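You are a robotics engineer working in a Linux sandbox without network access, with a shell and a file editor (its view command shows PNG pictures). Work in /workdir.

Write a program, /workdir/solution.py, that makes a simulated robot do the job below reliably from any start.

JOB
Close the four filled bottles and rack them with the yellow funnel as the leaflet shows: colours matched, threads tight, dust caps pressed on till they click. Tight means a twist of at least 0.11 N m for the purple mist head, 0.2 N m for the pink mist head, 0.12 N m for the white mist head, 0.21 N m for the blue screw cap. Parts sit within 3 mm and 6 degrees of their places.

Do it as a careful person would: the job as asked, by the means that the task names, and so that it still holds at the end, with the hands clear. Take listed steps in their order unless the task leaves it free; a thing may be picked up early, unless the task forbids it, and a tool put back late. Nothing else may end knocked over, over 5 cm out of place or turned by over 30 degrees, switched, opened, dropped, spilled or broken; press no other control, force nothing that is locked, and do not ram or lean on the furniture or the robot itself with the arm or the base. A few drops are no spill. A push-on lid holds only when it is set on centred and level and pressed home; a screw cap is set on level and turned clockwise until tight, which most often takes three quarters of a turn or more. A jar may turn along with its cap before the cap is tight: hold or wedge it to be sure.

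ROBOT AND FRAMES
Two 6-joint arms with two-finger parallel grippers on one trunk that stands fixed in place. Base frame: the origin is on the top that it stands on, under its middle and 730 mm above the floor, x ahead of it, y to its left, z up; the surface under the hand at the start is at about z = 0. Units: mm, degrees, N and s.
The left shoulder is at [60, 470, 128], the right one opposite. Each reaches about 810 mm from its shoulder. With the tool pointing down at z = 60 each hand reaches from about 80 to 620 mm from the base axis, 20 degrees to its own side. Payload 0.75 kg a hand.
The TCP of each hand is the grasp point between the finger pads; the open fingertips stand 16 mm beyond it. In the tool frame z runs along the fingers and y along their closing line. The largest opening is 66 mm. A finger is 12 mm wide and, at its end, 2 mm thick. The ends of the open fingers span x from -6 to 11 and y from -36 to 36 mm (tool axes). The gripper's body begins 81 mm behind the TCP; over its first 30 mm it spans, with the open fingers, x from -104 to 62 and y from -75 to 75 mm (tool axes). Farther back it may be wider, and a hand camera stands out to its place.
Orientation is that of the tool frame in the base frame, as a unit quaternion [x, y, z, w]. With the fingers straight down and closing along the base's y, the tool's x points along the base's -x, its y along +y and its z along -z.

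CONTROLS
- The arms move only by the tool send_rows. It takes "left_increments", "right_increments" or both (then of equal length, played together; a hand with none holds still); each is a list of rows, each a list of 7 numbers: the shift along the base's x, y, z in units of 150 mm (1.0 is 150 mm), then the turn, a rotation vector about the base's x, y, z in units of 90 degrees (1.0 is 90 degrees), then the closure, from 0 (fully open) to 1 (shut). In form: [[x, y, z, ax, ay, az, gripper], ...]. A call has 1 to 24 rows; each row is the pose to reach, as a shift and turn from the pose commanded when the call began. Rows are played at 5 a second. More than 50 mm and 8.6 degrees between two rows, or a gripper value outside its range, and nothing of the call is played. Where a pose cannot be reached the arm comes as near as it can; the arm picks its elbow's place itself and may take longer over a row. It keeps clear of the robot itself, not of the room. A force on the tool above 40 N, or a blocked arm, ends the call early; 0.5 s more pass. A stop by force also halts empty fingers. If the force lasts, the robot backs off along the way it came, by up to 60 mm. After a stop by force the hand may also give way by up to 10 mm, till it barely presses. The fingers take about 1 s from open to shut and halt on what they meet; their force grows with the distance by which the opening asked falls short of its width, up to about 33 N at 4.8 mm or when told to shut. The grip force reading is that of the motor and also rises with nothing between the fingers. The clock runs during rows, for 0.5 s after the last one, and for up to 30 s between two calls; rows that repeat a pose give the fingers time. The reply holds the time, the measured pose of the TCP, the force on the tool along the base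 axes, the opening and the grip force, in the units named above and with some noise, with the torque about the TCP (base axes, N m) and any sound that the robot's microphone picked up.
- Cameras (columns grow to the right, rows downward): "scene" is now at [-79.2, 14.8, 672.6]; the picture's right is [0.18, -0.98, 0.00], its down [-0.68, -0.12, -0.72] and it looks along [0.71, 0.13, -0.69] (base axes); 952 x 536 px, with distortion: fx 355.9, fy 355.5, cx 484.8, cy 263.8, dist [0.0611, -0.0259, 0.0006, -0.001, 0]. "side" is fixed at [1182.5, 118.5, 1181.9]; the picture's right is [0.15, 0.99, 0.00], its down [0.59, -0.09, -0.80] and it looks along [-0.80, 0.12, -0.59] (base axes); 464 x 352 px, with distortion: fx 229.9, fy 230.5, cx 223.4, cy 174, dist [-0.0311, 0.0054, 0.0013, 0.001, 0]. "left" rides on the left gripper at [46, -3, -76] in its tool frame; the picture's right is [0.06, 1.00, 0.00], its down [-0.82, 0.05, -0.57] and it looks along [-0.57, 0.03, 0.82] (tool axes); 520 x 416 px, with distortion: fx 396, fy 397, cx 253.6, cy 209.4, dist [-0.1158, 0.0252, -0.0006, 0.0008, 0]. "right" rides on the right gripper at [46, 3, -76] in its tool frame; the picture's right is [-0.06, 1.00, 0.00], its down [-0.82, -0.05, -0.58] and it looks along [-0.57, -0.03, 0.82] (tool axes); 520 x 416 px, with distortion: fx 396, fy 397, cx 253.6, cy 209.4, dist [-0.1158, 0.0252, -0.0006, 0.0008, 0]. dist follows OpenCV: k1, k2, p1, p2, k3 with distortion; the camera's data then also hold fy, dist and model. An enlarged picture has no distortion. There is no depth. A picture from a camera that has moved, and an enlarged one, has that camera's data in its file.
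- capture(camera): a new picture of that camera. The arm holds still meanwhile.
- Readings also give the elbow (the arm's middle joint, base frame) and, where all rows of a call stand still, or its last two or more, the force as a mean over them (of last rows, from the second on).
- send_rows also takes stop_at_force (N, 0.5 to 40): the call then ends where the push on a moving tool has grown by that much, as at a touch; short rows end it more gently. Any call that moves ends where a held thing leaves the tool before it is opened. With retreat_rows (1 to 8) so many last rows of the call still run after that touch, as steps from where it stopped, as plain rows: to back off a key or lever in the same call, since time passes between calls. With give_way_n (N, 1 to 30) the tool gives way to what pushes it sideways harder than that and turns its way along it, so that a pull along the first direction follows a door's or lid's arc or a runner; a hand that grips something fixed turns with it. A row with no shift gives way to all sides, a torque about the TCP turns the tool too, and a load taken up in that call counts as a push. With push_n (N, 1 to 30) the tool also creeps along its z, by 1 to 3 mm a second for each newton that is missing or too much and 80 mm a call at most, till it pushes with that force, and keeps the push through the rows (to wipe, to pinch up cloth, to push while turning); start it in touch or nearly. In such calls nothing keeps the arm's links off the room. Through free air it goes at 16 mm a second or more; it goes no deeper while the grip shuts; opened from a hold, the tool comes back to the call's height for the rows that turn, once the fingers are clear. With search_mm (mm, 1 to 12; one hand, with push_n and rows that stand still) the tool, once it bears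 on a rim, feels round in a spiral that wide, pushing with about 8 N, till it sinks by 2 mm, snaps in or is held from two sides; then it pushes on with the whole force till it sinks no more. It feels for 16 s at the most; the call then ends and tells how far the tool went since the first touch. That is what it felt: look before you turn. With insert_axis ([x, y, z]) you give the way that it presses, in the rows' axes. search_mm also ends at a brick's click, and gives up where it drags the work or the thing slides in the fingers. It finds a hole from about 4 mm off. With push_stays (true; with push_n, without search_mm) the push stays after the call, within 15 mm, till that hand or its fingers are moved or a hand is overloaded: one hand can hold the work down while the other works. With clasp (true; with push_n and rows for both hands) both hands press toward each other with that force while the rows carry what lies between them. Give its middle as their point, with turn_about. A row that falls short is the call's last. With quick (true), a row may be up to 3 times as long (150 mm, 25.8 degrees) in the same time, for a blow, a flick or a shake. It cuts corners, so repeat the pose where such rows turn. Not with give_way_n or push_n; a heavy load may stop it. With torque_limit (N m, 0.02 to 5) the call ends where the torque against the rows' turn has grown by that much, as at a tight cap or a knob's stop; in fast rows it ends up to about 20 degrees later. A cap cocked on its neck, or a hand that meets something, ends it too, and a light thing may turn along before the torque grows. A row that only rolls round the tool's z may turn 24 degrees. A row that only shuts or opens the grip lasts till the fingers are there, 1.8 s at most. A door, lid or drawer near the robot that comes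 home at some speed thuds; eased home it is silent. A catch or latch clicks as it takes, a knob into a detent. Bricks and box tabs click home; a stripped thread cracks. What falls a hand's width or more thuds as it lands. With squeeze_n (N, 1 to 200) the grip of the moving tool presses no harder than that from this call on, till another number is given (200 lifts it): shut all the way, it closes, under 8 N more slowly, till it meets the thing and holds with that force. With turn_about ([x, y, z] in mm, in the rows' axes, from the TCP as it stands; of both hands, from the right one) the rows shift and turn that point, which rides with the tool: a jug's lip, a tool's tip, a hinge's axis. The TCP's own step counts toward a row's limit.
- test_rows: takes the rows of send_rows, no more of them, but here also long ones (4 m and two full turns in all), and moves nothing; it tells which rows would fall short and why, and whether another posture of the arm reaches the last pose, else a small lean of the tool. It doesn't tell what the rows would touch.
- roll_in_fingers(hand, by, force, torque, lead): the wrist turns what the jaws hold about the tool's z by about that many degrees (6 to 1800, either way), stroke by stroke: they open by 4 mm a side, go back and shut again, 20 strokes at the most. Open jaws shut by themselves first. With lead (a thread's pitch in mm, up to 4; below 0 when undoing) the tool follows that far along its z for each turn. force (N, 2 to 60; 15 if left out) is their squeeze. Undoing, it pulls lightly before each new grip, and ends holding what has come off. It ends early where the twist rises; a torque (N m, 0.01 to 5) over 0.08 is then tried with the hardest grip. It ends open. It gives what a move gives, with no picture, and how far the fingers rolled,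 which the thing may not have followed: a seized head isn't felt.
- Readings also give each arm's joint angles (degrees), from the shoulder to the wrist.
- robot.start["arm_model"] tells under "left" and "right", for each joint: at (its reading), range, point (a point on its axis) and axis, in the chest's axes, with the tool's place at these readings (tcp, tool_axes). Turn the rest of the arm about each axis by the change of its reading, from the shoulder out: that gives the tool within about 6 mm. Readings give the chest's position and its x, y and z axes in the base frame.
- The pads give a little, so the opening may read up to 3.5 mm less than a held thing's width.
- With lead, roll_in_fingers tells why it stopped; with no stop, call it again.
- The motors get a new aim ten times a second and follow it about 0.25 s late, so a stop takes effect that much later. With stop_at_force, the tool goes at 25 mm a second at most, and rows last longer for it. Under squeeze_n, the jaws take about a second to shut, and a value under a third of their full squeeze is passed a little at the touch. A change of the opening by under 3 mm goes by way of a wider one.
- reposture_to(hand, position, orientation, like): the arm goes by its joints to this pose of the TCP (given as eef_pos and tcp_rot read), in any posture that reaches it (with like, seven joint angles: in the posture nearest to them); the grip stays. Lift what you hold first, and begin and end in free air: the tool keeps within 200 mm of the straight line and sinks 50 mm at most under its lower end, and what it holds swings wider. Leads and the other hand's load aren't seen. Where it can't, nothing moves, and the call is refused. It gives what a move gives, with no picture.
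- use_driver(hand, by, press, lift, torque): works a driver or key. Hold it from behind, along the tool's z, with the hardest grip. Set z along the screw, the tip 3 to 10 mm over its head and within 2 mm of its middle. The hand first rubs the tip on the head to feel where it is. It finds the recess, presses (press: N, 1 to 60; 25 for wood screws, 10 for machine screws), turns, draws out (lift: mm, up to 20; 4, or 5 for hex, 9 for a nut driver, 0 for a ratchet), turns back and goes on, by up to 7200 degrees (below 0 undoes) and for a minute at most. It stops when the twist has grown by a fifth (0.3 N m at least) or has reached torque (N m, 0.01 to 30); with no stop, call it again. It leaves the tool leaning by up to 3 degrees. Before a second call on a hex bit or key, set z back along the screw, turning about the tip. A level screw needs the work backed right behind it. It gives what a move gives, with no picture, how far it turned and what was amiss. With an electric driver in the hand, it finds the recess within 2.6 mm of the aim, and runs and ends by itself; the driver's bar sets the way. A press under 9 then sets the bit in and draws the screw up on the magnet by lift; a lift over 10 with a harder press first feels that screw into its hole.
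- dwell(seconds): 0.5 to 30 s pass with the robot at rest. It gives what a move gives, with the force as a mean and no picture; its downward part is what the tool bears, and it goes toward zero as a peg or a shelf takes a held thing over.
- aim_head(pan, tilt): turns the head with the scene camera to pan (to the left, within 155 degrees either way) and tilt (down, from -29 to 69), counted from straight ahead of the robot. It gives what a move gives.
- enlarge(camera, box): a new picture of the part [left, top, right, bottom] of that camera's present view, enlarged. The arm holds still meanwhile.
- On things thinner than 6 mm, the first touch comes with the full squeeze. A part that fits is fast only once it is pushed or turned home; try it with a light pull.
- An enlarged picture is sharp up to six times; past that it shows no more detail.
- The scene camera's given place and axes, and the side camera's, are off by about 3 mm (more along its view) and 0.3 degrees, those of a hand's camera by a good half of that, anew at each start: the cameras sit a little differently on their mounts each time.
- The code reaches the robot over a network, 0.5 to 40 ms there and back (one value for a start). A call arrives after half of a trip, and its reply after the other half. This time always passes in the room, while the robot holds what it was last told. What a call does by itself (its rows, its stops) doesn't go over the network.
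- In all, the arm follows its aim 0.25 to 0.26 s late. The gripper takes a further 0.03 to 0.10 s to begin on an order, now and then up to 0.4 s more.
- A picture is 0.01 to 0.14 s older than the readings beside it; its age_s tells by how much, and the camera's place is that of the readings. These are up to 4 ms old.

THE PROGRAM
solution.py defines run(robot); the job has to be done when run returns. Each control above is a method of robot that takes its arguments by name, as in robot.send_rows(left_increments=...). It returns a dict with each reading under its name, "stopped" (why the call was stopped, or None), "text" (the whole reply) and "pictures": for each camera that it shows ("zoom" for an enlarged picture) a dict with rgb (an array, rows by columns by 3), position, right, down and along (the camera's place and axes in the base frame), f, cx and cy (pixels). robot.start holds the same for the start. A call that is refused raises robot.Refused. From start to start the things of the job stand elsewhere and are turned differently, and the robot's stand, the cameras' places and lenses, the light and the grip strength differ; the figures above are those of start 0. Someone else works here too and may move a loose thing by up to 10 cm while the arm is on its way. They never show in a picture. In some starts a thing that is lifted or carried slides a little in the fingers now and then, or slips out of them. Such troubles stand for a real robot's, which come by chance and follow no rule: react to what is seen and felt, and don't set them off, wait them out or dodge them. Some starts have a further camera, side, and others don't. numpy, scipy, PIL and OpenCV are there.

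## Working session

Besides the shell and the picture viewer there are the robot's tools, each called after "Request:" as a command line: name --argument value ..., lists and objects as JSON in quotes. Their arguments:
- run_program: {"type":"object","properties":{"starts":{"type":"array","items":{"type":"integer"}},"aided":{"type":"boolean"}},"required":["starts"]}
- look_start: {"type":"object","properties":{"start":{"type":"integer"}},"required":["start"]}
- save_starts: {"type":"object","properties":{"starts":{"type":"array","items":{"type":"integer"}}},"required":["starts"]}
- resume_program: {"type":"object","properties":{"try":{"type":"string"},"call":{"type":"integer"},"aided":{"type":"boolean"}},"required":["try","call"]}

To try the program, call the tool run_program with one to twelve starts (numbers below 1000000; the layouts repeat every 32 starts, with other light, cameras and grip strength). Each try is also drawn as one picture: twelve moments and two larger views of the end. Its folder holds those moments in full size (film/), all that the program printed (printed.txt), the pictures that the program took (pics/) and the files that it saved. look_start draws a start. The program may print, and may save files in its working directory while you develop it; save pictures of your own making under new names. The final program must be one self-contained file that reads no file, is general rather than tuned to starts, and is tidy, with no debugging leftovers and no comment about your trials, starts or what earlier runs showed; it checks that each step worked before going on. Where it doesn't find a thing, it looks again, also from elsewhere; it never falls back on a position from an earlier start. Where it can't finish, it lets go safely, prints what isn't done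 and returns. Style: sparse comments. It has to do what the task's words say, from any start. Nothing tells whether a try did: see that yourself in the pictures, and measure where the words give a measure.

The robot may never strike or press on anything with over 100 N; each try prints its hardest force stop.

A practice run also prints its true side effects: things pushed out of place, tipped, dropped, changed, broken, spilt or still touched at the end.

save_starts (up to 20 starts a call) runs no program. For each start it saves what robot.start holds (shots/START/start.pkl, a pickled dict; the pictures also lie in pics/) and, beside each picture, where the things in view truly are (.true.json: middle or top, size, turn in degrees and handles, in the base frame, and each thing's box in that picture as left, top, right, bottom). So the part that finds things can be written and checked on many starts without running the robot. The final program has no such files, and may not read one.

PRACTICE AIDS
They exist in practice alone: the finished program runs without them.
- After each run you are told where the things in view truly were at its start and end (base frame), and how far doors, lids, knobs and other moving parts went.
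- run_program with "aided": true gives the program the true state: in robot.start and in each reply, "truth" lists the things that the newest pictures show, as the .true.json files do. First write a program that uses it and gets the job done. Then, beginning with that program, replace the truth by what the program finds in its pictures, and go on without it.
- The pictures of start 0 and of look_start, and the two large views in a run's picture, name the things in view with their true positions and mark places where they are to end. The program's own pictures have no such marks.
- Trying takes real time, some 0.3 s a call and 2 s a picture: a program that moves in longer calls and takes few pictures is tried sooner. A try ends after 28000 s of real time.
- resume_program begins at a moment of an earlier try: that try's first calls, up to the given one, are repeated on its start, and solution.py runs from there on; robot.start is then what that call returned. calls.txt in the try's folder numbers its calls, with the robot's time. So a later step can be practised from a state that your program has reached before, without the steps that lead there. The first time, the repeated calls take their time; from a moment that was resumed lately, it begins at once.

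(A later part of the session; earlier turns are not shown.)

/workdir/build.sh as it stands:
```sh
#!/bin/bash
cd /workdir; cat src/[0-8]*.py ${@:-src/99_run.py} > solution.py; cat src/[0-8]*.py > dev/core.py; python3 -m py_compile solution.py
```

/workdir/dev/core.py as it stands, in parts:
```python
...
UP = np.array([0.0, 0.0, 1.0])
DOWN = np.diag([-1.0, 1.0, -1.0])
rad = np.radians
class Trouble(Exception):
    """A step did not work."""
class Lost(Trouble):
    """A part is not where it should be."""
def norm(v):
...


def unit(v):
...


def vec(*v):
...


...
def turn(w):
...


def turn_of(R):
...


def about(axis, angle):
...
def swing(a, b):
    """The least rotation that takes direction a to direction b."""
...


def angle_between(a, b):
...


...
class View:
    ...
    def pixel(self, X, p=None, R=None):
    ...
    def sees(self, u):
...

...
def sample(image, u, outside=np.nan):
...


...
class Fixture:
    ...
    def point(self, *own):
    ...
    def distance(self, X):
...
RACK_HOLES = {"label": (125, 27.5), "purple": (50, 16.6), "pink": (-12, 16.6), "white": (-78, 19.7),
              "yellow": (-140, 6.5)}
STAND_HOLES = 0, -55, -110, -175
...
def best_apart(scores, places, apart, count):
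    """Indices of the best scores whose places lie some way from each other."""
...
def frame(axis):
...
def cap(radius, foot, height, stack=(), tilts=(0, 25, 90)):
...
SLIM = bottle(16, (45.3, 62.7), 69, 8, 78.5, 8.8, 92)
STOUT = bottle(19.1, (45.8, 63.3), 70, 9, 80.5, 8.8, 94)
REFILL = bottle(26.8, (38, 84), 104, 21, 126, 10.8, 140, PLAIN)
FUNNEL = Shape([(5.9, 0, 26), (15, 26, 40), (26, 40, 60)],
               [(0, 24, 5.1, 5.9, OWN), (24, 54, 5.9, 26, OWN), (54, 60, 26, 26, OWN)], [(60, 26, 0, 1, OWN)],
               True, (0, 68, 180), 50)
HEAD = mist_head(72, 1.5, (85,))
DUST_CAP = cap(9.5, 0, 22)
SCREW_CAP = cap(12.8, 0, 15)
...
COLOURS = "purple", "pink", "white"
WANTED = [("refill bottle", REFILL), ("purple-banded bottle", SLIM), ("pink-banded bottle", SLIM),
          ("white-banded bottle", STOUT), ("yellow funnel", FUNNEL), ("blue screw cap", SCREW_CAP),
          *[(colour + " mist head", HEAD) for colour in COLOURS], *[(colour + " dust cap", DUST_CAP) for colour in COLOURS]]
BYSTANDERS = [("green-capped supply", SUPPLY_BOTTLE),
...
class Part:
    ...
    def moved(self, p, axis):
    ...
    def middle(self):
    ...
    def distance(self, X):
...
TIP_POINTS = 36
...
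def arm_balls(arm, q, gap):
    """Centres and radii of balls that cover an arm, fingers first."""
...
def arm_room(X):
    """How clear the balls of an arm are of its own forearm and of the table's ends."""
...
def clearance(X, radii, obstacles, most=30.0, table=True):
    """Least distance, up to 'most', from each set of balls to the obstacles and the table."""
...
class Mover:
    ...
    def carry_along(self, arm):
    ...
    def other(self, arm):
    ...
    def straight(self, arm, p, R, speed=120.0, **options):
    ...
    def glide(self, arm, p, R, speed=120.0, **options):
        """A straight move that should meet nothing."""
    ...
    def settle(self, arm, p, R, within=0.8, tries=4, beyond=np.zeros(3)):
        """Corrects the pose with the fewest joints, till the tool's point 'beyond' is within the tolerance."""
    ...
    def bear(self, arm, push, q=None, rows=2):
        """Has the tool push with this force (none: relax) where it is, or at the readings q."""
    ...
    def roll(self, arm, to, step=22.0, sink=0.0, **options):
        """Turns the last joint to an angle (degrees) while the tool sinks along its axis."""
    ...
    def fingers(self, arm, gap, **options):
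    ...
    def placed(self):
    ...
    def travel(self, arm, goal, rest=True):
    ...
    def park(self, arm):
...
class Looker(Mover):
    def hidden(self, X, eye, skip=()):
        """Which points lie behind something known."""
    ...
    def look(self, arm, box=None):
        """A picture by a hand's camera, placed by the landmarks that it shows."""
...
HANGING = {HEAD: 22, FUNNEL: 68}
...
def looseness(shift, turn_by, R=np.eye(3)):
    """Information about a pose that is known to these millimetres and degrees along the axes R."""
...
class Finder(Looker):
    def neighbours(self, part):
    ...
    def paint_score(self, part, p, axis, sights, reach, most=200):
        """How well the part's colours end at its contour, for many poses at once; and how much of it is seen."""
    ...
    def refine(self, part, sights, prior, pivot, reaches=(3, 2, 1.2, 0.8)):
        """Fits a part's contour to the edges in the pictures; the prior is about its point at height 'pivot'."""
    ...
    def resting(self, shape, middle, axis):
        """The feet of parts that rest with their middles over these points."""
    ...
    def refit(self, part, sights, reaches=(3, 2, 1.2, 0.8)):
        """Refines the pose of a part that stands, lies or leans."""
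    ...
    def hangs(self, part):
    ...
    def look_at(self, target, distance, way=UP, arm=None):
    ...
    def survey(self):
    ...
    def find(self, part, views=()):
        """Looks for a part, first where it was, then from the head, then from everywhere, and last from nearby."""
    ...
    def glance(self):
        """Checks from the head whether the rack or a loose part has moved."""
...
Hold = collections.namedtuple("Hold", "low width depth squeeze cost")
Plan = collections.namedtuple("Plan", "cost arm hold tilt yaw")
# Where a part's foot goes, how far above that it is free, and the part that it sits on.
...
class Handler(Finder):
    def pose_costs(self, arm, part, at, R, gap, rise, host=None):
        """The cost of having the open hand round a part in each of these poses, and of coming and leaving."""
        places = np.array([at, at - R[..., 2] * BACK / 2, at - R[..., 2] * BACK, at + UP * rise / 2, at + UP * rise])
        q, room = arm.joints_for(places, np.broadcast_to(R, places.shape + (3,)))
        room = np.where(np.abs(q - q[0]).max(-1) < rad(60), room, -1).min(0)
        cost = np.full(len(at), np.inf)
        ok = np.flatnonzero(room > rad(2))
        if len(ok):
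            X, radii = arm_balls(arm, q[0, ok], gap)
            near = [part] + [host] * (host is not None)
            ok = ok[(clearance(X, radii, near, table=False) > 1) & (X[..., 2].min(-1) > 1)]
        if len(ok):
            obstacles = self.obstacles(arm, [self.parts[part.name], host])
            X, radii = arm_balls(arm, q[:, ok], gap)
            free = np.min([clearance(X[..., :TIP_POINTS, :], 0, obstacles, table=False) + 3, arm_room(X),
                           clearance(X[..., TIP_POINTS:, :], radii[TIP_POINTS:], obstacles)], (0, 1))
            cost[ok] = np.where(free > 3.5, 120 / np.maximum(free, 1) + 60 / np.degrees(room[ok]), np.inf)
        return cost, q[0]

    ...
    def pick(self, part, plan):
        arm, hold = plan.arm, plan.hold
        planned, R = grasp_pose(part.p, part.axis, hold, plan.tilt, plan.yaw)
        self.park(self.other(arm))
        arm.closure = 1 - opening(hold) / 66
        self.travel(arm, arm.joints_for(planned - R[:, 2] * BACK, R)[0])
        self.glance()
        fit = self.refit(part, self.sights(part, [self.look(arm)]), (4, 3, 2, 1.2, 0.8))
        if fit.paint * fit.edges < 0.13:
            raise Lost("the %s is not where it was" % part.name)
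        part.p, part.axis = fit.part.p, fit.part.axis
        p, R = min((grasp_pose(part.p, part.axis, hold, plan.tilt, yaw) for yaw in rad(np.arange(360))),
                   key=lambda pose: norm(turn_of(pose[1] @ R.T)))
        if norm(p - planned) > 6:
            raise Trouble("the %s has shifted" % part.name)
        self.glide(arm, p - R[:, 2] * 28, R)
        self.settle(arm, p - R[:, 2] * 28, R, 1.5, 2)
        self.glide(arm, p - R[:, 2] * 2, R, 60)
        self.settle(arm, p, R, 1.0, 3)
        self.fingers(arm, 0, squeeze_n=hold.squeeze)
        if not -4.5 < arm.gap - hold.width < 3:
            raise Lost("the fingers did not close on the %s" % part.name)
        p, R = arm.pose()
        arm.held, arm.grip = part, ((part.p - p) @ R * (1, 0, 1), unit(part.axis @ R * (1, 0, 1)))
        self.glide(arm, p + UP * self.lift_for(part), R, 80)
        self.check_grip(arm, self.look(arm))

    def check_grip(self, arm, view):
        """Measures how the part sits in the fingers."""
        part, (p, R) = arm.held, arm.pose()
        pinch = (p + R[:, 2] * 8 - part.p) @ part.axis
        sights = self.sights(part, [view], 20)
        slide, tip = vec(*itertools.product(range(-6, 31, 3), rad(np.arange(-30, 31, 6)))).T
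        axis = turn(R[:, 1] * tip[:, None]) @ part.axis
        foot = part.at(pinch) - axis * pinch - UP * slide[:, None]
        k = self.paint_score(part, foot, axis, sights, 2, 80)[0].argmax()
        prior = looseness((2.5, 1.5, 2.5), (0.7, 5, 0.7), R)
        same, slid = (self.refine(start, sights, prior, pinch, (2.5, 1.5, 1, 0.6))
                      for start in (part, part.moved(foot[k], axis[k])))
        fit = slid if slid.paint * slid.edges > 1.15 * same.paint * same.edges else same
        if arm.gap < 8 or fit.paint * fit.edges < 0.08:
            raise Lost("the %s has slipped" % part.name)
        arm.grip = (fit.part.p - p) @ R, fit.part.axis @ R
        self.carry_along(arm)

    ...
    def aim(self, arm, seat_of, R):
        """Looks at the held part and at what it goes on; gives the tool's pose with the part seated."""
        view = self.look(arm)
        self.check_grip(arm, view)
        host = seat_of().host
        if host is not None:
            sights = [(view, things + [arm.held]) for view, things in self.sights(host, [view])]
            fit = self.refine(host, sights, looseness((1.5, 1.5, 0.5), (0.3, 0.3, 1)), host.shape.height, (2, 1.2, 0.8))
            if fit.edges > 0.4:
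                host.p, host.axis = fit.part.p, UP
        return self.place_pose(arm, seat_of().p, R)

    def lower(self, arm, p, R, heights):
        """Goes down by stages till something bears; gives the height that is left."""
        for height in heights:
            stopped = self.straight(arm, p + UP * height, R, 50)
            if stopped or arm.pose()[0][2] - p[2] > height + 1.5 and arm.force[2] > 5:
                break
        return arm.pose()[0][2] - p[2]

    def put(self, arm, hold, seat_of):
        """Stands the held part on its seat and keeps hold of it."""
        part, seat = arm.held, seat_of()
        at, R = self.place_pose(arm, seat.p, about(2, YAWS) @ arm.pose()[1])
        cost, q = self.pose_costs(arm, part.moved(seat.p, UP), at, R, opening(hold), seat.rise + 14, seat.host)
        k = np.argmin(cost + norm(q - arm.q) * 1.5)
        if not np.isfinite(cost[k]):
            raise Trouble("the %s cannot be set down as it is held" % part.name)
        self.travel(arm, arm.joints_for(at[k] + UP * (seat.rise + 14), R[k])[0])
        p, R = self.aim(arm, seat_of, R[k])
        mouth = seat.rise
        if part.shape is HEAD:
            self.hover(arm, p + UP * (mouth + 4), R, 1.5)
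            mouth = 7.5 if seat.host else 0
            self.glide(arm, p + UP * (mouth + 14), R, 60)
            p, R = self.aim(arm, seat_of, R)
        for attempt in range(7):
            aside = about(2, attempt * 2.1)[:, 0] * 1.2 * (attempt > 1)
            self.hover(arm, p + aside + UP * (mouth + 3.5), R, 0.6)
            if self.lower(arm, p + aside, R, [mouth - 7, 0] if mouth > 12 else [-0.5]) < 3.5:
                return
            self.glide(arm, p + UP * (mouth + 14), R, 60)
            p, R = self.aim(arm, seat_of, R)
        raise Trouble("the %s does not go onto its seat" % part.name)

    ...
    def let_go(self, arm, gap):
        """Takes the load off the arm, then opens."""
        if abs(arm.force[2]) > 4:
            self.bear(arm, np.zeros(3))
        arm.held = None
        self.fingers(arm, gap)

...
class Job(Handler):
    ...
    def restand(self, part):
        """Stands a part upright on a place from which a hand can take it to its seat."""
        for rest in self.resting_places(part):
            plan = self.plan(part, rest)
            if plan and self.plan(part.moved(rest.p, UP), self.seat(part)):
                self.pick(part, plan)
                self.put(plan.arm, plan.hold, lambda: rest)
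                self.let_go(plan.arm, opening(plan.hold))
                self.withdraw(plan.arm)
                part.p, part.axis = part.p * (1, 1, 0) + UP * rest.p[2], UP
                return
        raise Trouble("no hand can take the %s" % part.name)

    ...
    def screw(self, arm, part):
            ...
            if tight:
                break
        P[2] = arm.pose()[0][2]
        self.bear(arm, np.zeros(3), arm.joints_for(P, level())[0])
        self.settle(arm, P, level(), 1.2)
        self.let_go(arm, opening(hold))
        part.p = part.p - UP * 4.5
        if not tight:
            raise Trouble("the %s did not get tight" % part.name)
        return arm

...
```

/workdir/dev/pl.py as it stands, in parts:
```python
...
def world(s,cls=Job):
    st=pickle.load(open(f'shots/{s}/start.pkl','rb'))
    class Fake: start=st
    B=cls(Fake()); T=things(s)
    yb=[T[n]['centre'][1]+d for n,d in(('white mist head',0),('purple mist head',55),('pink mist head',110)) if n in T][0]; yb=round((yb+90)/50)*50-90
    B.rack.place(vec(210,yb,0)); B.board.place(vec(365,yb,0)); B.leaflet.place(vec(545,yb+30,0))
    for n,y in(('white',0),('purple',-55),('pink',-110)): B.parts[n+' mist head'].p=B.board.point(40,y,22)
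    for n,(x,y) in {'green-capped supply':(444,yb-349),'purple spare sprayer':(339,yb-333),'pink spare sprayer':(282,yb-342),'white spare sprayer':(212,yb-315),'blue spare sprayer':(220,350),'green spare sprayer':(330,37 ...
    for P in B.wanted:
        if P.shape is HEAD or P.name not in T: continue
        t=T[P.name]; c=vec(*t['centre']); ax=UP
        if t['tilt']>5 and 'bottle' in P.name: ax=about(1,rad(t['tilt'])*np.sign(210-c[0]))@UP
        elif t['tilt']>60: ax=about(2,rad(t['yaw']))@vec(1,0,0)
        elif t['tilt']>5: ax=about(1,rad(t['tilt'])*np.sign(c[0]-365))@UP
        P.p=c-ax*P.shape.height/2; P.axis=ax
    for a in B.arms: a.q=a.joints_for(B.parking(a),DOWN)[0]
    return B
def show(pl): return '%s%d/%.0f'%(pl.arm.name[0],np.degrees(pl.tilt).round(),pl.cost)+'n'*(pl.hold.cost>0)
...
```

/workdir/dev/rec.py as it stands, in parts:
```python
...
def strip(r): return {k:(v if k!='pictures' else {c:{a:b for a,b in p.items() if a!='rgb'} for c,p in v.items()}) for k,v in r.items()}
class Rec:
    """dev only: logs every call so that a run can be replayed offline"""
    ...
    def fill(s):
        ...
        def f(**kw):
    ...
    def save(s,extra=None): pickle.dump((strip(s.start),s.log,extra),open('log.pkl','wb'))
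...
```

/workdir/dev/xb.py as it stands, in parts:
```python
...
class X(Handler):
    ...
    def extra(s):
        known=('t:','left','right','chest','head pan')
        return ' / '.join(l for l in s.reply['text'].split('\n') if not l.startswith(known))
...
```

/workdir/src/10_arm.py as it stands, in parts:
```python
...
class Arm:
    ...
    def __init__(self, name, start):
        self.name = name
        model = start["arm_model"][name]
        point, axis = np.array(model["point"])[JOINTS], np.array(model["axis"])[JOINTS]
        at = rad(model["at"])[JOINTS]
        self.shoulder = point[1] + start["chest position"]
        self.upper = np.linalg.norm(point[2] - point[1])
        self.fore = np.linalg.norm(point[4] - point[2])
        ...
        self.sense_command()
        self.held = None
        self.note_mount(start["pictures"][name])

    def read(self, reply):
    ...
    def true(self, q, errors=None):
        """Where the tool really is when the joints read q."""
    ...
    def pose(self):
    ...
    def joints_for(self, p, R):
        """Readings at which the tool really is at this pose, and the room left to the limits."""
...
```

```bash
cd /workdir && cat > src/50_hands.py <<'E'
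# ---------------------------------------------------------------- picking and placing

# The fingertips reach down to 'low' on the part and 'depth' past its axis; they come 'slack' wider than it is.
Hold = collections.namedtuple("Hold", "low width depth squeeze slack cost")
Plan = collections.namedtuple("Plan", "cost arm hold tilt yaw")
# Where a part's foot goes, how far above that it is free, the part that it sits on, and its axis there.
Seat = collections.namedtuple("Seat", "p rise host axis", defaults=(0, None, UP))
HOLDS = {SLIM: [Hold(50, 32, 12, 24, 15, 0), Hold(80, 18, 7, 24, 15, 6)],
         STOUT: [Hold(51, 38, 12, 24, 15, 0), Hold(82, 18, 7, 24, 15, 6)],
         REFILL: [Hold(88, 54, 12, 24, 12, 0), Hold(127.5, 22, 7, 24, 15, 6)],
         FUNNEL: [Hold(48, 52, 8, 10, 14, 0)],
         HEAD: [Hold(74.5, 21, 7, 20, 15, 0), Hold(74, 21, 3.5, 20, 12, 6)],
         DUST_CAP: [Hold(7, 19, 7, 24, 15, 0), Hold(6, 19, 4, 24, 13, 6), Hold(3, 19, 4, 24, 8, 20)],
         SCREW_CAP: [Hold(3.5, 26, 6, 24, 15, 0), Hold(1.5, 26, 3.5, 24, 13, 6), Hold(1.5, 26, 4, 24, 8, 20)]}
YAWS = rad(np.arange(-180, 180, 10))
TILTS = rad(np.arange(-140, 141, 10))
BACK = 45


def grasp_pose(p, axis, hold, tilt, yaw):
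    R = frame(axis) @ about(2, yaw) @ about(1, tilt) @ DOWN
    height = hold.low + hold.depth * np.maximum(np.cos(tilt), 0) + 6 * np.abs(np.sin(tilt))
    return p + axis * np.asarray(height)[..., None] - R[..., 2] * (16 - hold.depth), R


def opening(hold):
    return hold.width + hold.slack


class Handler(Finder):
    def pose_costs(self, arm, part, at, R, gap, rise, host=None):
        """The cost of having the open hand round a part in each of these poses, and of coming and leaving."""
        cost, joints = np.full(len(at), np.inf), np.zeros((len(at), 6))
        ok = np.flatnonzero(R[:, 2, 2] < 0.05)
        if len(ok):
            back = R[ok, :, 2] * BACK
            places = at[ok] + np.array([0 * back, -back / 2, -back, 0 * back + UP * rise / 2, 0 * back + UP * rise])
            q, room = arm.joints_for(places, np.broadcast_to(R[ok], places.shape + (3,)))
            room = np.where(np.abs(q - q[0]).max(-1) < rad(60), room, -1).min(0)
            joints[ok] = q[0]
            X, radii = arm_balls(arm, q[0], gap)
            good = (room > rad(2)) & (X[..., 2].min(-1) > 1)
            good &= clearance(X, radii, [part] + [host] * (host is not None), table=False) > 1
            ok, q, room = ok[good], q[:, good], room[good]
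        if len(ok):
            obstacles = self.obstacles(arm, [self.parts[part.name], host])
            X, radii = arm_balls(arm, q, gap)
            free = np.min([clearance(X[..., :TIP_POINTS, :], 0, obstacles, table=False) + 3, arm_room(X),
                           clearance(X[..., TIP_POINTS:, :], radii[TIP_POINTS:], obstacles)], (0, 1))
            cost[ok] = np.where(free > 3.5, 120 / np.maximum(free, 1) + 60 / np.degrees(room), np.inf)
        return cost, joints

    def grasp_costs(self, arm, part, hold, rise, host, tilts):
        tilt, yaw = np.meshgrid(tilts, YAWS, indexing="ij")
        at, R = grasp_pose(part.p, part.axis, hold, tilt.ravel(), yaw.ravel())
        cost, q = self.pose_costs(arm, part, at, R, opening(hold), rise, host)
        return cost.reshape(tilt.shape), q.reshape(tilt.shape + (6,))

    def lift_for(self, part):
        return 104 - part.p[2] if self.hangs(part) else 32

    def picks(self, part):
        """For each hand and hold, the tilts at which it can take the part, their costs and the joints."""
        for arm, hold in itertools.product(self.arms, HOLDS[part.shape]):
            cost, q = self.grasp_costs(arm, part, hold, self.lift_for(part), None, TILTS)
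            k = np.isfinite(cost).any(1)
            if k.any():
                yield arm, hold, TILTS[k], cost[k], q[k]

    def plan(self, part, seat, picks=None):
        """The best way for one hand to take a part to a seat, or None."""
        plans = []
        for arm, hold, tilts, pick, pick_q in self.picks(part) if picks is None else picks:
            place, place_q = self.grasp_costs(arm, part.moved(seat.p, seat.axis), hold, seat.rise + 14, seat.host, tilts)
            slant = np.abs(np.abs(tilts) - np.arccos(seat.axis[2]))
            cost = (pick[:, :, None] + place[:, None] + norm(pick_q[:, :, None] - place_q[:, None]) * 1.5
                    + (slant * 10 + (tilts > 0.2) * 6)[:, None, None] + hold.cost)
            t, a, _ = np.unravel_index(cost.argmin(), cost.shape)
            plans.append(Plan(cost.min(), arm, hold, tilts[t], YAWS[a]))
        return min((plan for plan in plans if np.isfinite(plan.cost)), key=lambda plan: plan.cost, default=None)

    def pick(self, part, plan):
        arm, hold = plan.arm, plan.hold
        planned, R = grasp_pose(part.p, part.axis, hold, plan.tilt, plan.yaw)
        self.park(self.other(arm))
        arm.closure = 1 - opening(hold) / 66
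        self.travel(arm, arm.joints_for(planned - R[:, 2] * BACK, R)[0])
        self.glance()
        fit = self.refit(part, self.sights(part, [self.look(arm)]), (4, 3, 2, 1.2, 0.8))
        if fit.paint * fit.edges < 0.13:
            raise Lost("the %s is not where it was" % part.name)
        part.p, part.axis = fit.part.p, fit.part.axis
        p, R = min((grasp_pose(part.p, part.axis, hold, plan.tilt, yaw) for yaw in rad(np.arange(360))),
                   key=lambda pose: norm(turn_of(pose[1] @ R.T)))
        if norm(p - planned) > 6:
            raise Trouble("the %s has shifted" % part.name)
        self.glide(arm, p - R[:, 2] * 28, R)
        self.settle(arm, p - R[:, 2] * 28, R, hold.slack / 10, 2)
        self.glide(arm, p - R[:, 2] * 2, R, 60)
        self.settle(arm, p, R, 1.0, 3)
        self.fingers(arm, 0, squeeze_n=hold.squeeze)
        if not -4.5 < arm.gap - hold.width < 3:
            raise Lost("the fingers did not close on the %s" % part.name)
        p, R = arm.pose()
        arm.held, arm.hold, arm.grip = part, hold, ((part.p - p) @ R * (1, 0, 1), unit(part.axis @ R * (1, 0, 1)))
        self.glide(arm, p + UP * self.lift_for(part), R, 80)
        self.check_grip(arm, self.look(arm))

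    def check_grip(self, arm, view):
        """Measures how the part sits in the fingers."""
        part, (p, R) = arm.held, arm.pose()
        pinch = (p + R[:, 2] * 8 - part.p) @ part.axis
        sights = self.sights(part, [view], 20)
        slide, tip = vec(*itertools.product(range(-6, 31, 3), rad(np.arange(-30, 31, 6)))).T
        axis = turn(R[:, 1] * tip[:, None]) @ part.axis
        foot = part.at(pinch) - axis * pinch - UP * slide[:, None]
        k = self.paint_score(part, foot, axis, sights, 2, 80)[0].argmax()
        prior = looseness((2.5, 1.5, 2.5), (0.7, 5, 0.7), R)
        same, slid = (self.refine(start, sights, prior, pinch, (2.5, 1.5, 1, 0.6))
                      for start in (part, part.moved(foot[k], axis[k])))
        fit = slid if slid.paint * slid.edges > 1.15 * same.paint * same.edges else same
        if arm.gap < 8:
            arm.held = None
            raise Lost("the %s has slipped out" % part.name)
        if fit.paint * fit.edges > 0.08:
            arm.grip = (fit.part.p - p) @ R, fit.part.axis @ R
            self.carry_along(arm)
        return fit

    def place_pose(self, arm, seat, R):
        """The tool poses, nearest to the orientations R, that have the held part on a seat."""
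        R = swing(R @ arm.grip[1], seat.axis) @ R
        return seat.p - R @ arm.grip[0], R

    def aim(self, arm, seat_of, R):
        """Looks at the held part and at what it goes on; gives the tool's pose with the part seated."""
        view = self.look(arm)
        self.check_grip(arm, view)
        host = seat_of().host
        if host is not None:
            sights = [(view, things + [arm.held]) for view, things in self.sights(host, [view])]
            fit = self.refine(host, sights, looseness((1.5, 1.5, 0.5), (0.3, 0.3, 1)), host.shape.height, (2, 1.2, 0.8))
            if fit.edges > 0.4:
                host.p, host.axis = fit.part.p, UP
        return self.place_pose(arm, seat_of(), R)

    def lower(self, arm, p, R, heights):
        """Goes down by stages till something bears; gives the height that is left."""
        for height in heights:
            stopped = self.straight(arm, p + UP * height, R, 50)
            if stopped or arm.pose()[0][2] - p[2] > height + 1.5 and arm.force[2] > 5:
                break
        return arm.pose()[0][2] - p[2]

    def put(self, arm, seat_of):
        """Sets the held part on its seat and keeps hold of it."""
        part, seat = arm.held, seat_of()
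        at, R = self.place_pose(arm, seat, arm.pose()[1])
        at, R = self.place_pose(arm, seat, turn(YAWS[:, None] * seat.axis) @ R)
        cost, q = self.pose_costs(arm, part.moved(seat.p, seat.axis), at, R, opening(arm.hold), seat.rise + 14, seat.host)
        k = np.argmin(cost + norm(q - arm.q) * 1.5)
        if not np.isfinite(cost[k]):
            raise Trouble("the %s cannot be set down as it is held" % part.name)
        self.travel(arm, arm.joints_for(at[k] + UP * (seat.rise + 14), R[k])[0])
        self.glance()
        p, R = self.aim(arm, seat_of, R[k])
        mouth = seat.rise
        if part.shape is HEAD:
            self.hover(arm, p + UP * (mouth + 4), R, 1.5)
            mouth = 7.5 if seat.host else 0
            self.glide(arm, p + UP * (mouth + 14), R, 60)
            p, R = self.aim(arm, seat_of, R)
        for attempt in range(7):
            aside = about(2, attempt * 2.1)[:, 0] * 1.2 * (attempt > 1)
            self.hover(arm, p + aside + UP * (mouth + 3.5), R, 0.6 if mouth else 1.5)
            if self.lower(arm, p + aside, R, [mouth - 7, 0] if mouth > 12 else [-0.5]) < 3.5:
                return
            self.glide(arm, p + UP * (mouth + 14), R, 60)
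            p, R = self.aim(arm, seat_of, R)
        raise Trouble("the %s does not go onto its seat" % part.name)

    def hover(self, arm, p, R, within):
        self.glide(arm, p, R, 80)
        held = arm.held
        self.settle(arm, p, R, within, beyond=arm.grip[0] + arm.grip[1] * 72 * (held.shape is HEAD and within < 1))

    def let_go(self, arm):
        """Takes the load off the arm, then opens."""
        if abs(arm.force[2]) > 4:
            self.bear(arm, np.zeros(3))
        arm.held = None
        self.fingers(arm, opening(arm.hold))

    def withdraw(self, arm):
        p, R = arm.pose()
        self.glide(arm, p - R[:, 2] * BACK, R)


E
cat > src/60_job.py <<'E'
# ---------------------------------------------------------------- the job

TIGHT = {"purple mist head": 0.11, "pink mist head": 0.2, "white mist head": 0.12, "blue screw cap": 0.21}
STEPS = [["purple-banded bottle", "pink-banded bottle", "white-banded bottle", "refill bottle"], ["yellow funnel"],
         [colour + " mist head" for colour in COLOURS], ["blue screw cap"], [colour + " dust cap" for colour in COLOURS]]
CAPS = DUST_CAP, SCREW_CAP


class Job(Handler):
    def seat(self, part):
        if part.shape is DUST_CAP:
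            host = self.parts[part.colour + " mist head"]
            return Seat(host.at(92), 13, host)
        if part.shape is HEAD:
            host = self.parts[part.colour + "-banded bottle"]
            return Seat(host.at(host.shape.height - 79.5), 79.5, host)
        if part.shape is SCREW_CAP:
            host = self.parts["refill bottle"]
            return Seat(host.at(host.shape.height - 7.5), 7.5, host)
        floor = 10 if part.shape is FUNNEL else 8
        return Seat(self.rack.point(4, RACK_HOLES[part.colour][0], floor), 32 - floor)

    def free_places(self, part, count):
        """Free places on the mat, the roomiest first."""
        places = vec(*[self.board.point(x, y, 8) for x in (-45, -20, 10, 40) for y in range(-180, 181, 20)
                       if x < 0 or y > 70])
        others = [thing for thing in self.neighbours(part) if thing is not self.rack]
        free = clearance(places[:, None] + UP * vec(35, 90)[:, None], 0, others, 150, False) - part.shape.radius
        worth = np.where(free > 10, free - 0.1 * norm(places - part.p), -np.inf)
        return places[best_apart(worth, places, 60, count)]

    def standing_seats(self, part, count=6):
        if part.shape is HEAD or part.shape is FUNNEL:
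            holes = [self.board.point(40, y, HANGING[part.shape]) for y in STAND_HOLES]
            return [Seat(p, 94 - p[2]) for p in holes
                    if min(thing.distance(p * (1, 1, 0) + UP * 125) for thing in self.neighbours(part)) > part.shape.radius]
        return [Seat(p) for p in self.free_places(part, count)]

    def lying_seats(self, part):
        for place, heading in itertools.product(self.free_places(part, 4), rad([90, 135, 45, 180, 225, 270, 0, 315])):
            axis = about(2, heading)[:, 0]
            yield Seat(self.resting(part.shape, place, axis), axis=axis)

    def first_plan(self, part, seats, then=lambda part: True):
        """The first of the seats that a hand can take the part to, and from which the next move can be made."""
        picks = list(self.picks(part))
        for seat in seats if picks else ():
            plan = self.plan(part, seat, picks)
            if plan and then(part.moved(seat.p, seat.axis)):
                return plan, seat
        return None

    def set_aside(self, part, plan, seat):
        self.pick(part, plan)
        self.put(plan.arm, lambda: seat)
        self.let_go(plan.arm)
        part.p, part.axis = seat.p, seat.axis
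        self.withdraw(plan.arm)
        self.confirm(plan.arm, part)

    def confirm(self, arm, part):
        """Checks that a part stayed as it was left."""
        fit = self.refit(part, self.sights(part, [self.look(arm)]), (4, 3, 2, 1.2, 0.8))
        if fit.paint * fit.edges < 0.1:
            raise Lost("the %s did not stay in place" % part.name)
        part.p, part.axis = fit.part.p, fit.part.axis
        return fit

    def stand_up(self, cap):
        """Stands a cap that lies or is upside down on its open end; tells whether that could be done."""
        for _ in range(4):
            self.tell_ends(cap)
            if angle_between(cap.axis, UP) < 50:
                return True
            way = (self.first_plan(cap, self.standing_seats(cap))
                   or self.first_plan(cap, self.lying_seats(cap), lambda c: self.first_plan(c, self.standing_seats(c, 2))))
            if way is None:
                return False
            self.set_aside(cap, *way)
        return False

    def end_pattern(self, cap, view, height):
        """How uneven the end of a cap looks: its top is plain, its mouth is not."""
        disc = np.concatenate([about(2, np.linspace(0, 2 * np.pi, 24, False))[:, :, 0] * k for k in (0.25, 0.5, 0.72)])
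        X = cap.at(height) + disc * cap.shape.radius @ frame(cap.axis).T
        u = view.pixel(X)
        u = u[view.sees(u) & ~self.hidden(X, view.p, [cap])]
        return np.std(sample(view.tones, u)[:, 0]) if len(u) > 50 else np.nan

    def tell_ends(self, cap):
        """Turns the cap's axis round if it points to the open end."""
        patterns = []
        for height, sign in (cap.shape.height, 1), (0, -1):
            way = unit(sign * cap.axis + UP * 1.1)
            if sign * cap.axis[2] < -0.5:
                patterns.append(np.nan)
                continue
            try:
                view = self.look_at(cap.at(height), 190, way)
            except Trouble:
                patterns.append(np.nan)
                continue
            fit = self.refit(cap, self.sights(cap, [view]))
            patterns.append(self.end_pattern(fit.part, view, height))
        top, foot = np.nan_to_num(patterns, nan=0.07)
        if top > foot and abs(cap.axis[2]) < 0.5:
            cap.p, cap.axis = cap.at(cap.shape.height), -cap.axis
        return patterns

    def install(self, part):
        if part.shape in CAPS and angle_between(part.axis, UP) > 50 and not self.stand_up(part):
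            raise Trouble("no hand can stand the %s up" % part.name)
        plan = self.plan(part, self.seat(part))
        if plan is None:
            way = self.first_plan(part, self.standing_seats(part), lambda moved: self.plan(moved, self.seat(part)))
            if way is None:
                raise Trouble("no hand can take the %s" % part.name)
            self.set_aside(part, *way)
            return self.install(part)
        arm = plan.arm
        self.pick(part, plan)
        self.put(arm, lambda: self.seat(part))
        if part.shape is DUST_CAP:
            self.press_home(arm, part)
        self.let_go(arm)
        self.done.add(part)
        part.p, part.axis = self.seat(part).p - UP * 6 * (part.shape is DUST_CAP), UP
        if part.name in TIGHT:
            arm = self.screw(arm, part)
        self.withdraw(arm)
        self.glance()
        self.confirm(arm, part)

    def press_home(self, arm, part):
        self.heard = ""
        for force in 8, 14, 20, 26, 32:
            self.bear(arm, -UP * force)
            if "click" in self.heard:
                return

    def screwing_pose(self, arm, part, roll):
        p, R = grasp_pose(part.p, UP, HOLDS[part.shape][0], 0.0, 0.0)
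        q = arm.joints_for(p, R)[0]
        q, room = arm.joints_for(p, about(2, q[5] - rad(roll)) @ R)
        return arm.true(q) + (room,)

    def screw(self, arm, part):
        bottle, hold, need = self.seat(part).host, HOLDS[part.shape][0], TIGHT[part.name]
        P, R, room = self.screwing_pose(arm, part, 0)
        if angle_between(arm.pose()[1][:, 2], -UP) > 4:
            self.withdraw(arm)
            if room < rad(3):
                self.park(arm)
                arm = self.other(arm)
            P, R, room = self.screwing_pose(arm, part, -165)
            arm.closure = 1 - opening(hold) / 66
            self.travel(arm, arm.joints_for(P + UP * BACK, R)[0])
            self.look(arm)
            self.glide(arm, P, R, 60)
        arm.hold = hold

        def level():
            R = arm.pose()[1]
            return swing(R[:, 2], -UP) @ R

        lean, pivot, tight = 3.0, bottle.at(8), False
        side = self.rack.R[:, 1] * (-1 if bottle.shape is REFILL else 1)
        for stroke in range(5):
            if stroke:
                P[2] = arm.pose()[0][2]
                self.bear(arm, np.zeros(3), arm.joints_for(P, level())[0])
                self.fingers(arm, hold.width + 13)
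            self.roll(arm, -165)
            self.settle(arm, P, level(), 1.2)
            self.fingers(arm, 0, squeeze_n=200 if need > 0.15 else 25)
            if arm.gap < hold.width - 4:
                raise Trouble("the fingers did not close on the %s" % part.name)
            self.bear(arm, -UP * 17)
            if stroke < 2:
                to = 45 if stroke else 165
                tight = self.roll(arm, to, 22, (to + 165) / 120, torque_limit=need + 0.04)
            while arm.q[5] < rad(135) and not tight:
                T = turn(np.cross(UP, side) * rad(lean))
                P[2] = arm.pose()[0][2]
                self.bear(arm, -UP * 15, arm.joints_for(pivot + T @ (P - pivot), T @ level())[0])
                tight = self.roll(arm, np.degrees(arm.q[5]) + 30, 6, 0.25, torque_limit=need + 0.04)
                if abs(arm.torque[2]) > 0.09:
                    lean = min(lean + 1.5, 8)
            if tight:
                break
        P[2] = arm.pose()[0][2]
        self.bear(arm, np.zeros(3), arm.joints_for(P, level())[0])
        self.settle(arm, P, level(), 1.2)
        self.let_go(arm)
        part.p = part.p - UP * 4.5
        if not tight:
            raise Trouble("the %s did not get tight" % part.name)
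        return arm

    def recover(self):
        """Gets the hands free after a mishap."""
        for arm in self.arms:
            if arm.held and arm.gap < 8:
                arm.held = None
            if arm.held:
                part = arm.held
                for seat in self.standing_seats(part):
                    try:
                        self.put(arm, lambda: seat)
                        break
                    except Trouble:
                        continue
                self.let_go(arm)
            elif arm.hold and arm.gap < opening(arm.hold) - 3:
                self.let_go(arm)
            if arm.pose()[0][2] < 200:
                self.withdraw(arm)

    def persist(self, action, part):
        for attempt in range(4):
            try:
                return action(part)
            except Trouble as trouble:
                print("%s; trying again" % trouble)
                self.done.discard(part)
                self.recover()
                if isinstance(trouble, Lost):
                    self.find(part)
        raise Trouble("the %s could not be put in place" % part.name)

    def work(self):
        self.survey()
        for step in STEPS:
            for name in step:
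                for part in self.wanted:
                    if part.shape in CAPS and part not in self.done and angle_between(part.axis, UP) > 50:
                        self.persist(self.stand_up, part)
                self.persist(self.install, self.parts[name])
        for arm in self.arms:
            self.park(arm)


E
sed -i 's/        self.held = None\n        self.note_mount/X/' src/10_arm.py; python3 - <<'E'
p='/workdir/src/10_arm.py'; s=open(p).read()
s=s.replace("        self.held = None\n","        self.held = self.hold = self.grip = None\n"); open(p,'w').write(s)
E
./build.sh; cat > dev/pl2.py <<'E'
from pl import *
for s in [int(a) for a in sys.argv[1:]]:
  B=world(s)
  for P in B.wanted:
    if P.p is not None and angle_between(P.axis,UP)>60:
      c=P.at(P.shape.height/2); out=[]; t0=time.time()
      for h in range(0,360,45):
        P.axis=about(2,rad(h))@vec(1,0,0); P.p=c-P.axis*P.shape.height/2
        w=B.first_plan(P,B.standing_seats(P)); r='S'
        if not w: w=B.first_plan(P,B.lying_seats(P),lambda c:B.first_plan(c,B.standing_seats(c,2))); r='L'
        out.append('%d:%s'%(h,r+show(w[0])+('h%.0f'%np.degrees(np.arctan2(*w[1].axis[1::-1])) if r=='L' else '') if w else 'FAIL'))
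      print(s,P.name,c[:2].round(),'yb',B.rack.p[1],'%.0fs'%(time.time()-t0),*out,flush=True)
E
(T=570 ./py dev/pl2.py 1 6 8 10 > /tmp/o1 2>&1 &  T=570 ./py dev/pl2.py 12 14 19 31 > /tmp/o2 2>&1; wait); cat /tmp/o1 /tmp/o2
```

```text
1 purple dust cap [ 274. -108.] yb -140.0 248s 0:Lr-90/41nh135 45:Lr-90/72nh135 90:Lr-90/72nh135 135:FAIL 180:Lr-90/42nh135 225:FAIL 270:Lr-90/77nh135 315:Lr-90/74nh135
6 pink dust cap [ 270. -405.] yb -190.0 46s 0:Lr-100/82nh135 45:FAIL 90:FAIL 135:Sr-60/76n 180:Sr50/101n 225:FAIL 270:FAIL 315:Lr-100/72nh135
8 pink dust cap [ 273. -254.] yb -140.0 38s 0:Lr-90/42nh135 45:Lr-90/72nh135 90:Lr-90/66nh135 135:Lr-100/67nh135 180:Lr-100/44nh135 225:Lr90/79nh135 270:Lr-90/71nh135 315:Sr50/97n
10 white dust cap [ 267. -151.] yb -140.0 88s 0:Lr-90/51nh135 45:FAIL 90:FAIL 135:Lr-110/89nh45 180:Lr-110/56nh45 225:Lr100/82nh135 270:FAIL 315:FAIL
12 purple dust cap [ 333. -337.] yb -90.0 41s 0:Lr-90/44nh135 45:Lr-90/40nh135 90:Lr-80/44nh135 135:Sr-60/58n 180:Sr-60/72n 225:Lr80/58nh135 270:Lr90/63nh135 315:Lr-100/48nh135
14 blue screw cap [271. -27.] yb -90.0 33s 0:Lr-90/38nh90 45:Sl40/106n 90:FAIL 135:Lr-100/69nh90 180:Lr-100/40nh90 225:Lr-110/88nh90 270:FAIL 315:Lr80/76nh90
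14 white dust cap [280. 150.] yb -90.0 12s 0:Sl-60/66n 45:Sl-50/49n 90:Sl-50/46n 135:Sl40/56n 180:Sl-50/49n 225:Sl-60/54n 270:Sl-60/48n 315:Sr40/79n
19 white dust cap [ 409. -384.] yb -140.0 31s 0:Sr-50/71n 45:FAIL 90:Lr-90/65nh135 135:FAIL 180:FAIL 225:FAIL 270:Lr70/90nh135 315:Lr80/79nh135
31 white dust cap [ 388. -373.] yb -140.0 38s 0:FAIL 45:FAIL 90:Lr-100/55nh135 135:FAIL 180:FAIL 225:FAIL 270:Lr80/59nh135 315:FAIL
```

```bash
cd /workdir && ls runs/021_start34/pics | head -8; head -12 runs/021_start34/calls.txt; cat dev/ld.py dev/x9.py; du -sh runs; df -h /workdir | tail -1; cat runs/021_start34/printed.txt | cut -c1-300 | head -20
```

```text
000_left.json
000_left.png
000_right.json
000_right.png
000_scene.json
000_scene.png
000_side.json
000_side.png
1 3.4 s send_rows
2 5.1 s send_rows
3 6.1 s aim_head
4 7.1 s dwell
5 7.1 s capture
6 9.3 s enlarge
7 9.4 s enlarge
8 9.5 s enlarge
9 9.6 s enlarge
10 9.7 s enlarge
11 12.1 s send_rows
12 12.1 s capture
import sys,pickle; sys.path.insert(0,'/workdir/dev')
from core import *
np.set_printoptions(suppress=True,linewidth=200,precision=2)
def ldv(f):
    d=pickle.load(open(f,'rb')) if isinstance(f,str) else f
    v=View(dict(rgb=d['rgb'],position=d['p'],right=d['R'][:,0],down=d['R'][:,1],along=d['R'][:,2],f=d['f'][0],fy=d['f'][1],cx=d['c'][0]+.5,cy=d['c'][1]+.5,dist=d['dist']))
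    v.tool=d.get('tool'); v.gap=d.get('gap'); return v
def poly(im,v,X,col=(0,0,255),closed=False,s=1):
    cv2.polylines(im,[(((v.pixel(np.array(X,float))+.5)*s-.5)*16).clip(-1e6,1e6).astype('i4')],closed,col,1,16,4)
def box(im,v,p,R,b,col=(0,0,255),s=1):
    c=np.array([[x,y,z] for x in b[0:2] for y in b[2:4] for z in b[4:6]],float)@R.T+p
    for i in range(8):
        for k in (1,2,4):
            if not i&k: poly(im,v,[c[i],c[i|k]],col,s=s)
def run(robot):
    robot=Rec(robot).fill(); B=X(robot); L,A=B.arms; B.f=open('out.txt','w'); V=[]; T0=time.time()
    def add(v,tag):
        V.append(dict(tag=tag,rgb=v.rgb,p=v.p,R=v.R,f=v.f,c=v.c,dist=v.dist,tool=getattr(v,'tool',None),arm=getattr(getattr(v,'arm',None),'name',None),fit=getattr(v,'fit',None),
            arms={a.name:dict(q=a.q,gap=a.gap,errors=a.errors,mount=(a.mount_p,a.mount_R)) for a in B.arms}))
        B.say(tag,getattr(v,'fit',''),'w%.0f'%(time.time()-T0))
    try:
        B.straight(L,vec(280,500,330),DOWN,200,rest=False); B.straight(A,vec(280,-500,330),DOWN,200,rest=False)
        v,sh=B.find_fixtures(); add(B.scene,'scene'); add(v,'over'); yb=round((B.rack.p[1]+90)/50)*50-90; B.off=B.rack.p-(210,yb,0); B.say(sh,B.rack.pose,B.board.pose,B.off)
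        for x in 240,450:
            for y in -170,150: add(B.overview(vec(x,yb+y,30),470),'tile')
        fake_world(B,robot.truth,yb,B.off); b=B.board.point
        for arm,t,d,way in [(A,b(-70,-60,0),380,(-.15,-.25,1)),(A,b(-70,-240,0),350,(.25,0,1)),(A,b(100,-150,0),350,(.05,0,1)),(A,b(100,70,0),350,(0,-.2,1)),(L,b(-60,160,0),380,(0,.3,1)),(L,b(20,280,0),350,(.2,.1,1))]:
            if arm is L: B.park(A)
            B.vantage(arm,t,d,vec(*way)); add(B.look(arm),'hand')
        B.park(L); fake_world(B,robot.truth,yb,B.off)
        odd=[n for n in B.parts if 'head' not in n and robot.truth[n]['tilt']>5]
        for n in (odd+['white dust cap'])[:2]:
            t=robot.truth.get(n)
            if t is None: continue
            arm=A if t['centre'][1]<100 else L; B.park(B.other(arm))
            try: B.vantage(arm,vec(*t['centre'])+B.off,210,vec(0,0,1)); add(B.look(arm),'close '+n); add(B.look(arm,[130,62,390,270]),'closez '+n)
            except Trouble as e: B.say(e)
    except Exception as e:
        import traceback; traceback.print_exc(file=B.f)
    B.f.close(); robot.save()
    pickle.dump(dict(views=V,truth=robot.truth,off=B.off,rack=B.rack.pose,board=B.board.pose,start=strip(robot.start)),open('survey.pkl','wb'))
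1.1G	runs
/dev/vda        252G  2.6G   79G   4% /
```

```bash
cd /workdir && cat > dev/tr.py <<'E'

# ======== dev tracer
import os, traceback
class Abort(Exception): pass
def r1(v,n=1): return '['+' '.join(('%.*f'%(n,x)).replace('-0.0','0.0') for x in np.ravel(v))+']'
class Tr(Job):
    LIMIT=3600; SKIP=()
    def __init__(s,robot):
        s.f=open('out.txt','w'); s.T0=time.time(); s.nv=0; s.off=np.zeros(3); s.tag=''; s.depth=0; os.makedirs('v',exist_ok=True)
        super().__init__(robot)
    def say(s,*a): print('%d|%.0f'%(len(s.robot.log),s.reply['t']),*a,file=s.f,flush=True)
    def call(s,control,**kw):
        if time.time()-s.T0>s.LIMIT: raise Abort('wall limit')
        r=super().call(control,**kw)
        known=('t:','left','right','chest','head pan')
        extra=' / '.join(l for l in r['text'].split('\n') if l.strip() and not l.startswith(known))
        if control=='send_rows' and (r['stopped'] or 'sound' in extra.lower() or 'hear' in extra.lower()): s.say('  !!',r['stopped'],'|',extra[:160])
        return r
    def err(s,P):
        t=s.robot.truth.get(P.name)
        if t is None or P.p is None: return '(no truth)'
        return 'e%s t%.0f/%.0f'%(r1(P.at(P.shape.height/2)-vec(*t['centre'])-s.off,0),angle_between(P.axis,UP),t.get('tilt',0))
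    def dump(s,v,cam):
        s.nv+=1; v.id=s.nv
        d=dict(png=cv2.imencode('.png',v.rgb)[1],p=v.p,R=v.R,f=v.f,c=v.c,dist=v.dist,blocked=np.packbits(v.blocked>0),camera=cam,tag=s.tag,call=len(s.robot.log),casts=dict(s.casts),
          fit=getattr(v,'fit',None),off=s.off,truth=dict(s.robot.truth),poses=[f.pose for f in (s.rack,s.board,s.leaflet)],done=[P.name for P in s.done],
          parts={n:(P.p,P.axis,P.merit) for n,P in s.parts.items()},
          arms=[dict(q=a.q,gap=a.gap,errors=a.errors,mount_p=a.mount_p,mount_R=a.mount_R,grip=a.grip,hold=a.hold and tuple(a.hold),held=a.held and a.held.name) for a in s.arms])
        pickle.dump(d,open('v/%03d.pkl'%s.nv,'wb'))
    def look(s,arm,box=None):
        v=super().look(arm,box); s.dump(v,arm.name)
        if v.fit[0]<=30 or v.fit[1]<=.25: s.say('  v%d weak landmark fit %d %.2f'%(v.id,*v.fit))
        return v
    def overview(s,c,w):
        v=super().overview(c,w); s.dump(v,'scene'); return v
    def find_fixtures(s):
        super().find_fixtures(); t=s.robot.truth
        yb=round((s.rack.p[1]+90)/50)*50-90; s.off=s.rack.p-(210,yb,0); s.say('fixtures',r1(s.rack.pose,2),r1(s.board.pose,2),r1(s.leaflet.pose,2))
    def survey(s):
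        s.tag='survey'; super().survey()
        s.say('survey w%.0f'%(time.time()-s.T0),' | '.join('%s%s %s'%(P.name[:3],P.name.split()[-1][0].upper(),'MISSING' if P.p is None else '%.2f %s'%(P.merit,s.err(P) if P in s.wanted else '')) for P in s.parts.values()))
    def find(s,P,views=()):
        s.tag='find '+P.name; s.say(' find',P.name,'merit %.2f'%P.merit,'v%d'%s.nv); super().find(P,views); s.say(' found',P.name,'%.2f'%P.merit,s.err(P),'v%d'%s.nv)
    def glance(s):
        b={P:P.p for P in s.placed()}; r=s.rack.pose; tag=s.tag; s.tag='glance'; super().glance(); s.tag=tag
        if norm(s.rack.pose-r)>0: s.say('  glance v%d rack moved'%s.nv,r1((s.rack.pose-r)*(1,1,57.3)))
        for P,p in b.items():
            if P not in s.done and not any(P is a.held for a in s.arms) and (P.p is None or norm(P.p-p)>1): s.say('  glance v%d'%s.nv,P.name,'moved',None if P.p is None else r1(P.p-p),s.err(P))
    def pick(s,P,pl):
        s.tag='pick '+P.name; s.say('PICK',P.name,r1(P.p,0),r1(P.axis),pl.arm.name,'tilt %.0f low %.1f cost %.0f'%(np.degrees(pl.tilt),pl.hold.low,pl.cost),'w%.0f'%(time.time()-s.T0)); super().pick(P,pl)
    def refit(s,P,sights,reaches=(3,2,1.2,.8)):
        fit=super().refit(P,sights,reaches)
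        if reaches[0]==4: s.say('  fit v%d %.2f*%.2f moved %s'%(s.nv,fit.paint,fit.edges,r1(fit.part.middle()-P.middle())),s.err(fit.part))
        return fit
    def fingers(s,arm,gap,**kw):
        super().fingers(arm,gap,**kw)
        if gap==0: s.say('  shut gap %.1f F%s'%(arm.gap,r1(arm.force,0)))
    def check_grip(s,arm,v):
        P=arm.held; g=arm.grip; fit=super().check_grip(arm,v)
        s.say('  grip v%d %.2f*%.2f gap %.1f dfoot %s dmid %s daxis %.1f'%(v.id,fit.paint,fit.edges,arm.gap,r1(arm.grip[0]-g[0]),r1(arm.grip[0]-g[0]+(arm.grip[1]-g[1])*P.shape.middle),angle_between(g[1],arm.grip[1])),s.err(P)); return fit
    def aim(s,arm,seat_of,R):
        s.tag='aim '+arm.held.name; h=seat_of().host; b=h and h.p; out=super().aim(arm,seat_of,R)
        if h: s.say('  host moved',r1(h.p-b),s.err(h))
        return out
    def lower(s,arm,p,R,hs):
        m=arm.pose()[0]-p; left=super().lower(arm,p,R,hs); s.say('  lower from',r1(m),'to',r1(arm.pose()[0]-p),'F',r1(arm.force,0)); return left
    def bear(s,arm,push,q=None,rows=2):
        r=super().bear(arm,push,q,rows)
        if s.tag.startswith('press'): s.say('  bear',r1(push,0),'z %.1f F'%arm.pose()[0][2],r1(arm.force,0))
        return r
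    def press_home(s,arm,P):
        s.tag='press '+P.name; s.say('  press z %.1f'%arm.pose()[0][2]); r=super().press_home(arm,P); s.tag=''; return r
    def roll(s,arm,to,*a,**kw):
        r=super().roll(arm,to,*a,**kw)
        if kw: p,R=arm.pose(); s.say('   roll %.0f z %.1f lean %.1f Tz %.2f F%s'%(np.degrees(arm.q[5]),p[2],angle_between(R[:,2],-UP),arm.torque[2],r1(arm.force,0)),r or '')
        return r
    def screw(s,arm,P):
        s.tag='screw '+P.name; s.say(' SCREW',P.name,'w%.0f'%(time.time()-s.T0))
        if 'screw' in s.SKIP: return arm
        return super().screw(arm,P)
    def confirm(s,arm,P):
        s.tag='confirm '+P.name; return super().confirm(arm,P)
    def tell_ends(s,P):
        s.tag='ends '+P.name; a=P.axis; r=super().tell_ends(P); s.say(' ends',P.name,'v%d'%s.nv,r1(a),'->',r1(P.axis),r1(r,3)); return r
    def set_aside(s,P,pl,seat):
        s.say('ASIDE',P.name,'to',r1(seat.p,0),r1(seat.axis)); return super().set_aside(P,pl,seat)
    def recover(s):
        s.say('RECOVER',''.join(traceback.format_exc().splitlines(True)[-3::2]).replace('\n',' ')[-200:]); s.tag='recover'; super().recover()
    def persist(s,action,P):
        try: return super().persist(action,P)
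        except Trouble as e:
            s.say('GAVE UP',e); s.failed=getattr(s,'failed',0)+1
            if P.p is None or 'bottle' in P.name or s.failed>2: raise
def trace(robot,cls=Tr):
    robot=Rec(robot).fill(); B=cls(robot)
    try: B.work(); B.say('FINISHED w%.0f'%(time.time()-B.T0))
    except BaseException as e:
        traceback.print_exc(file=B.f)
    B.f.close(); robot.save()
E
cat > dev/xa.py <<'E'
def run(robot):
    Tr.LIMIT=900
    trace(robot)
E
./build.sh dev/rec.py dev/tr.py dev/xa.py
```

```text
(no output)
```

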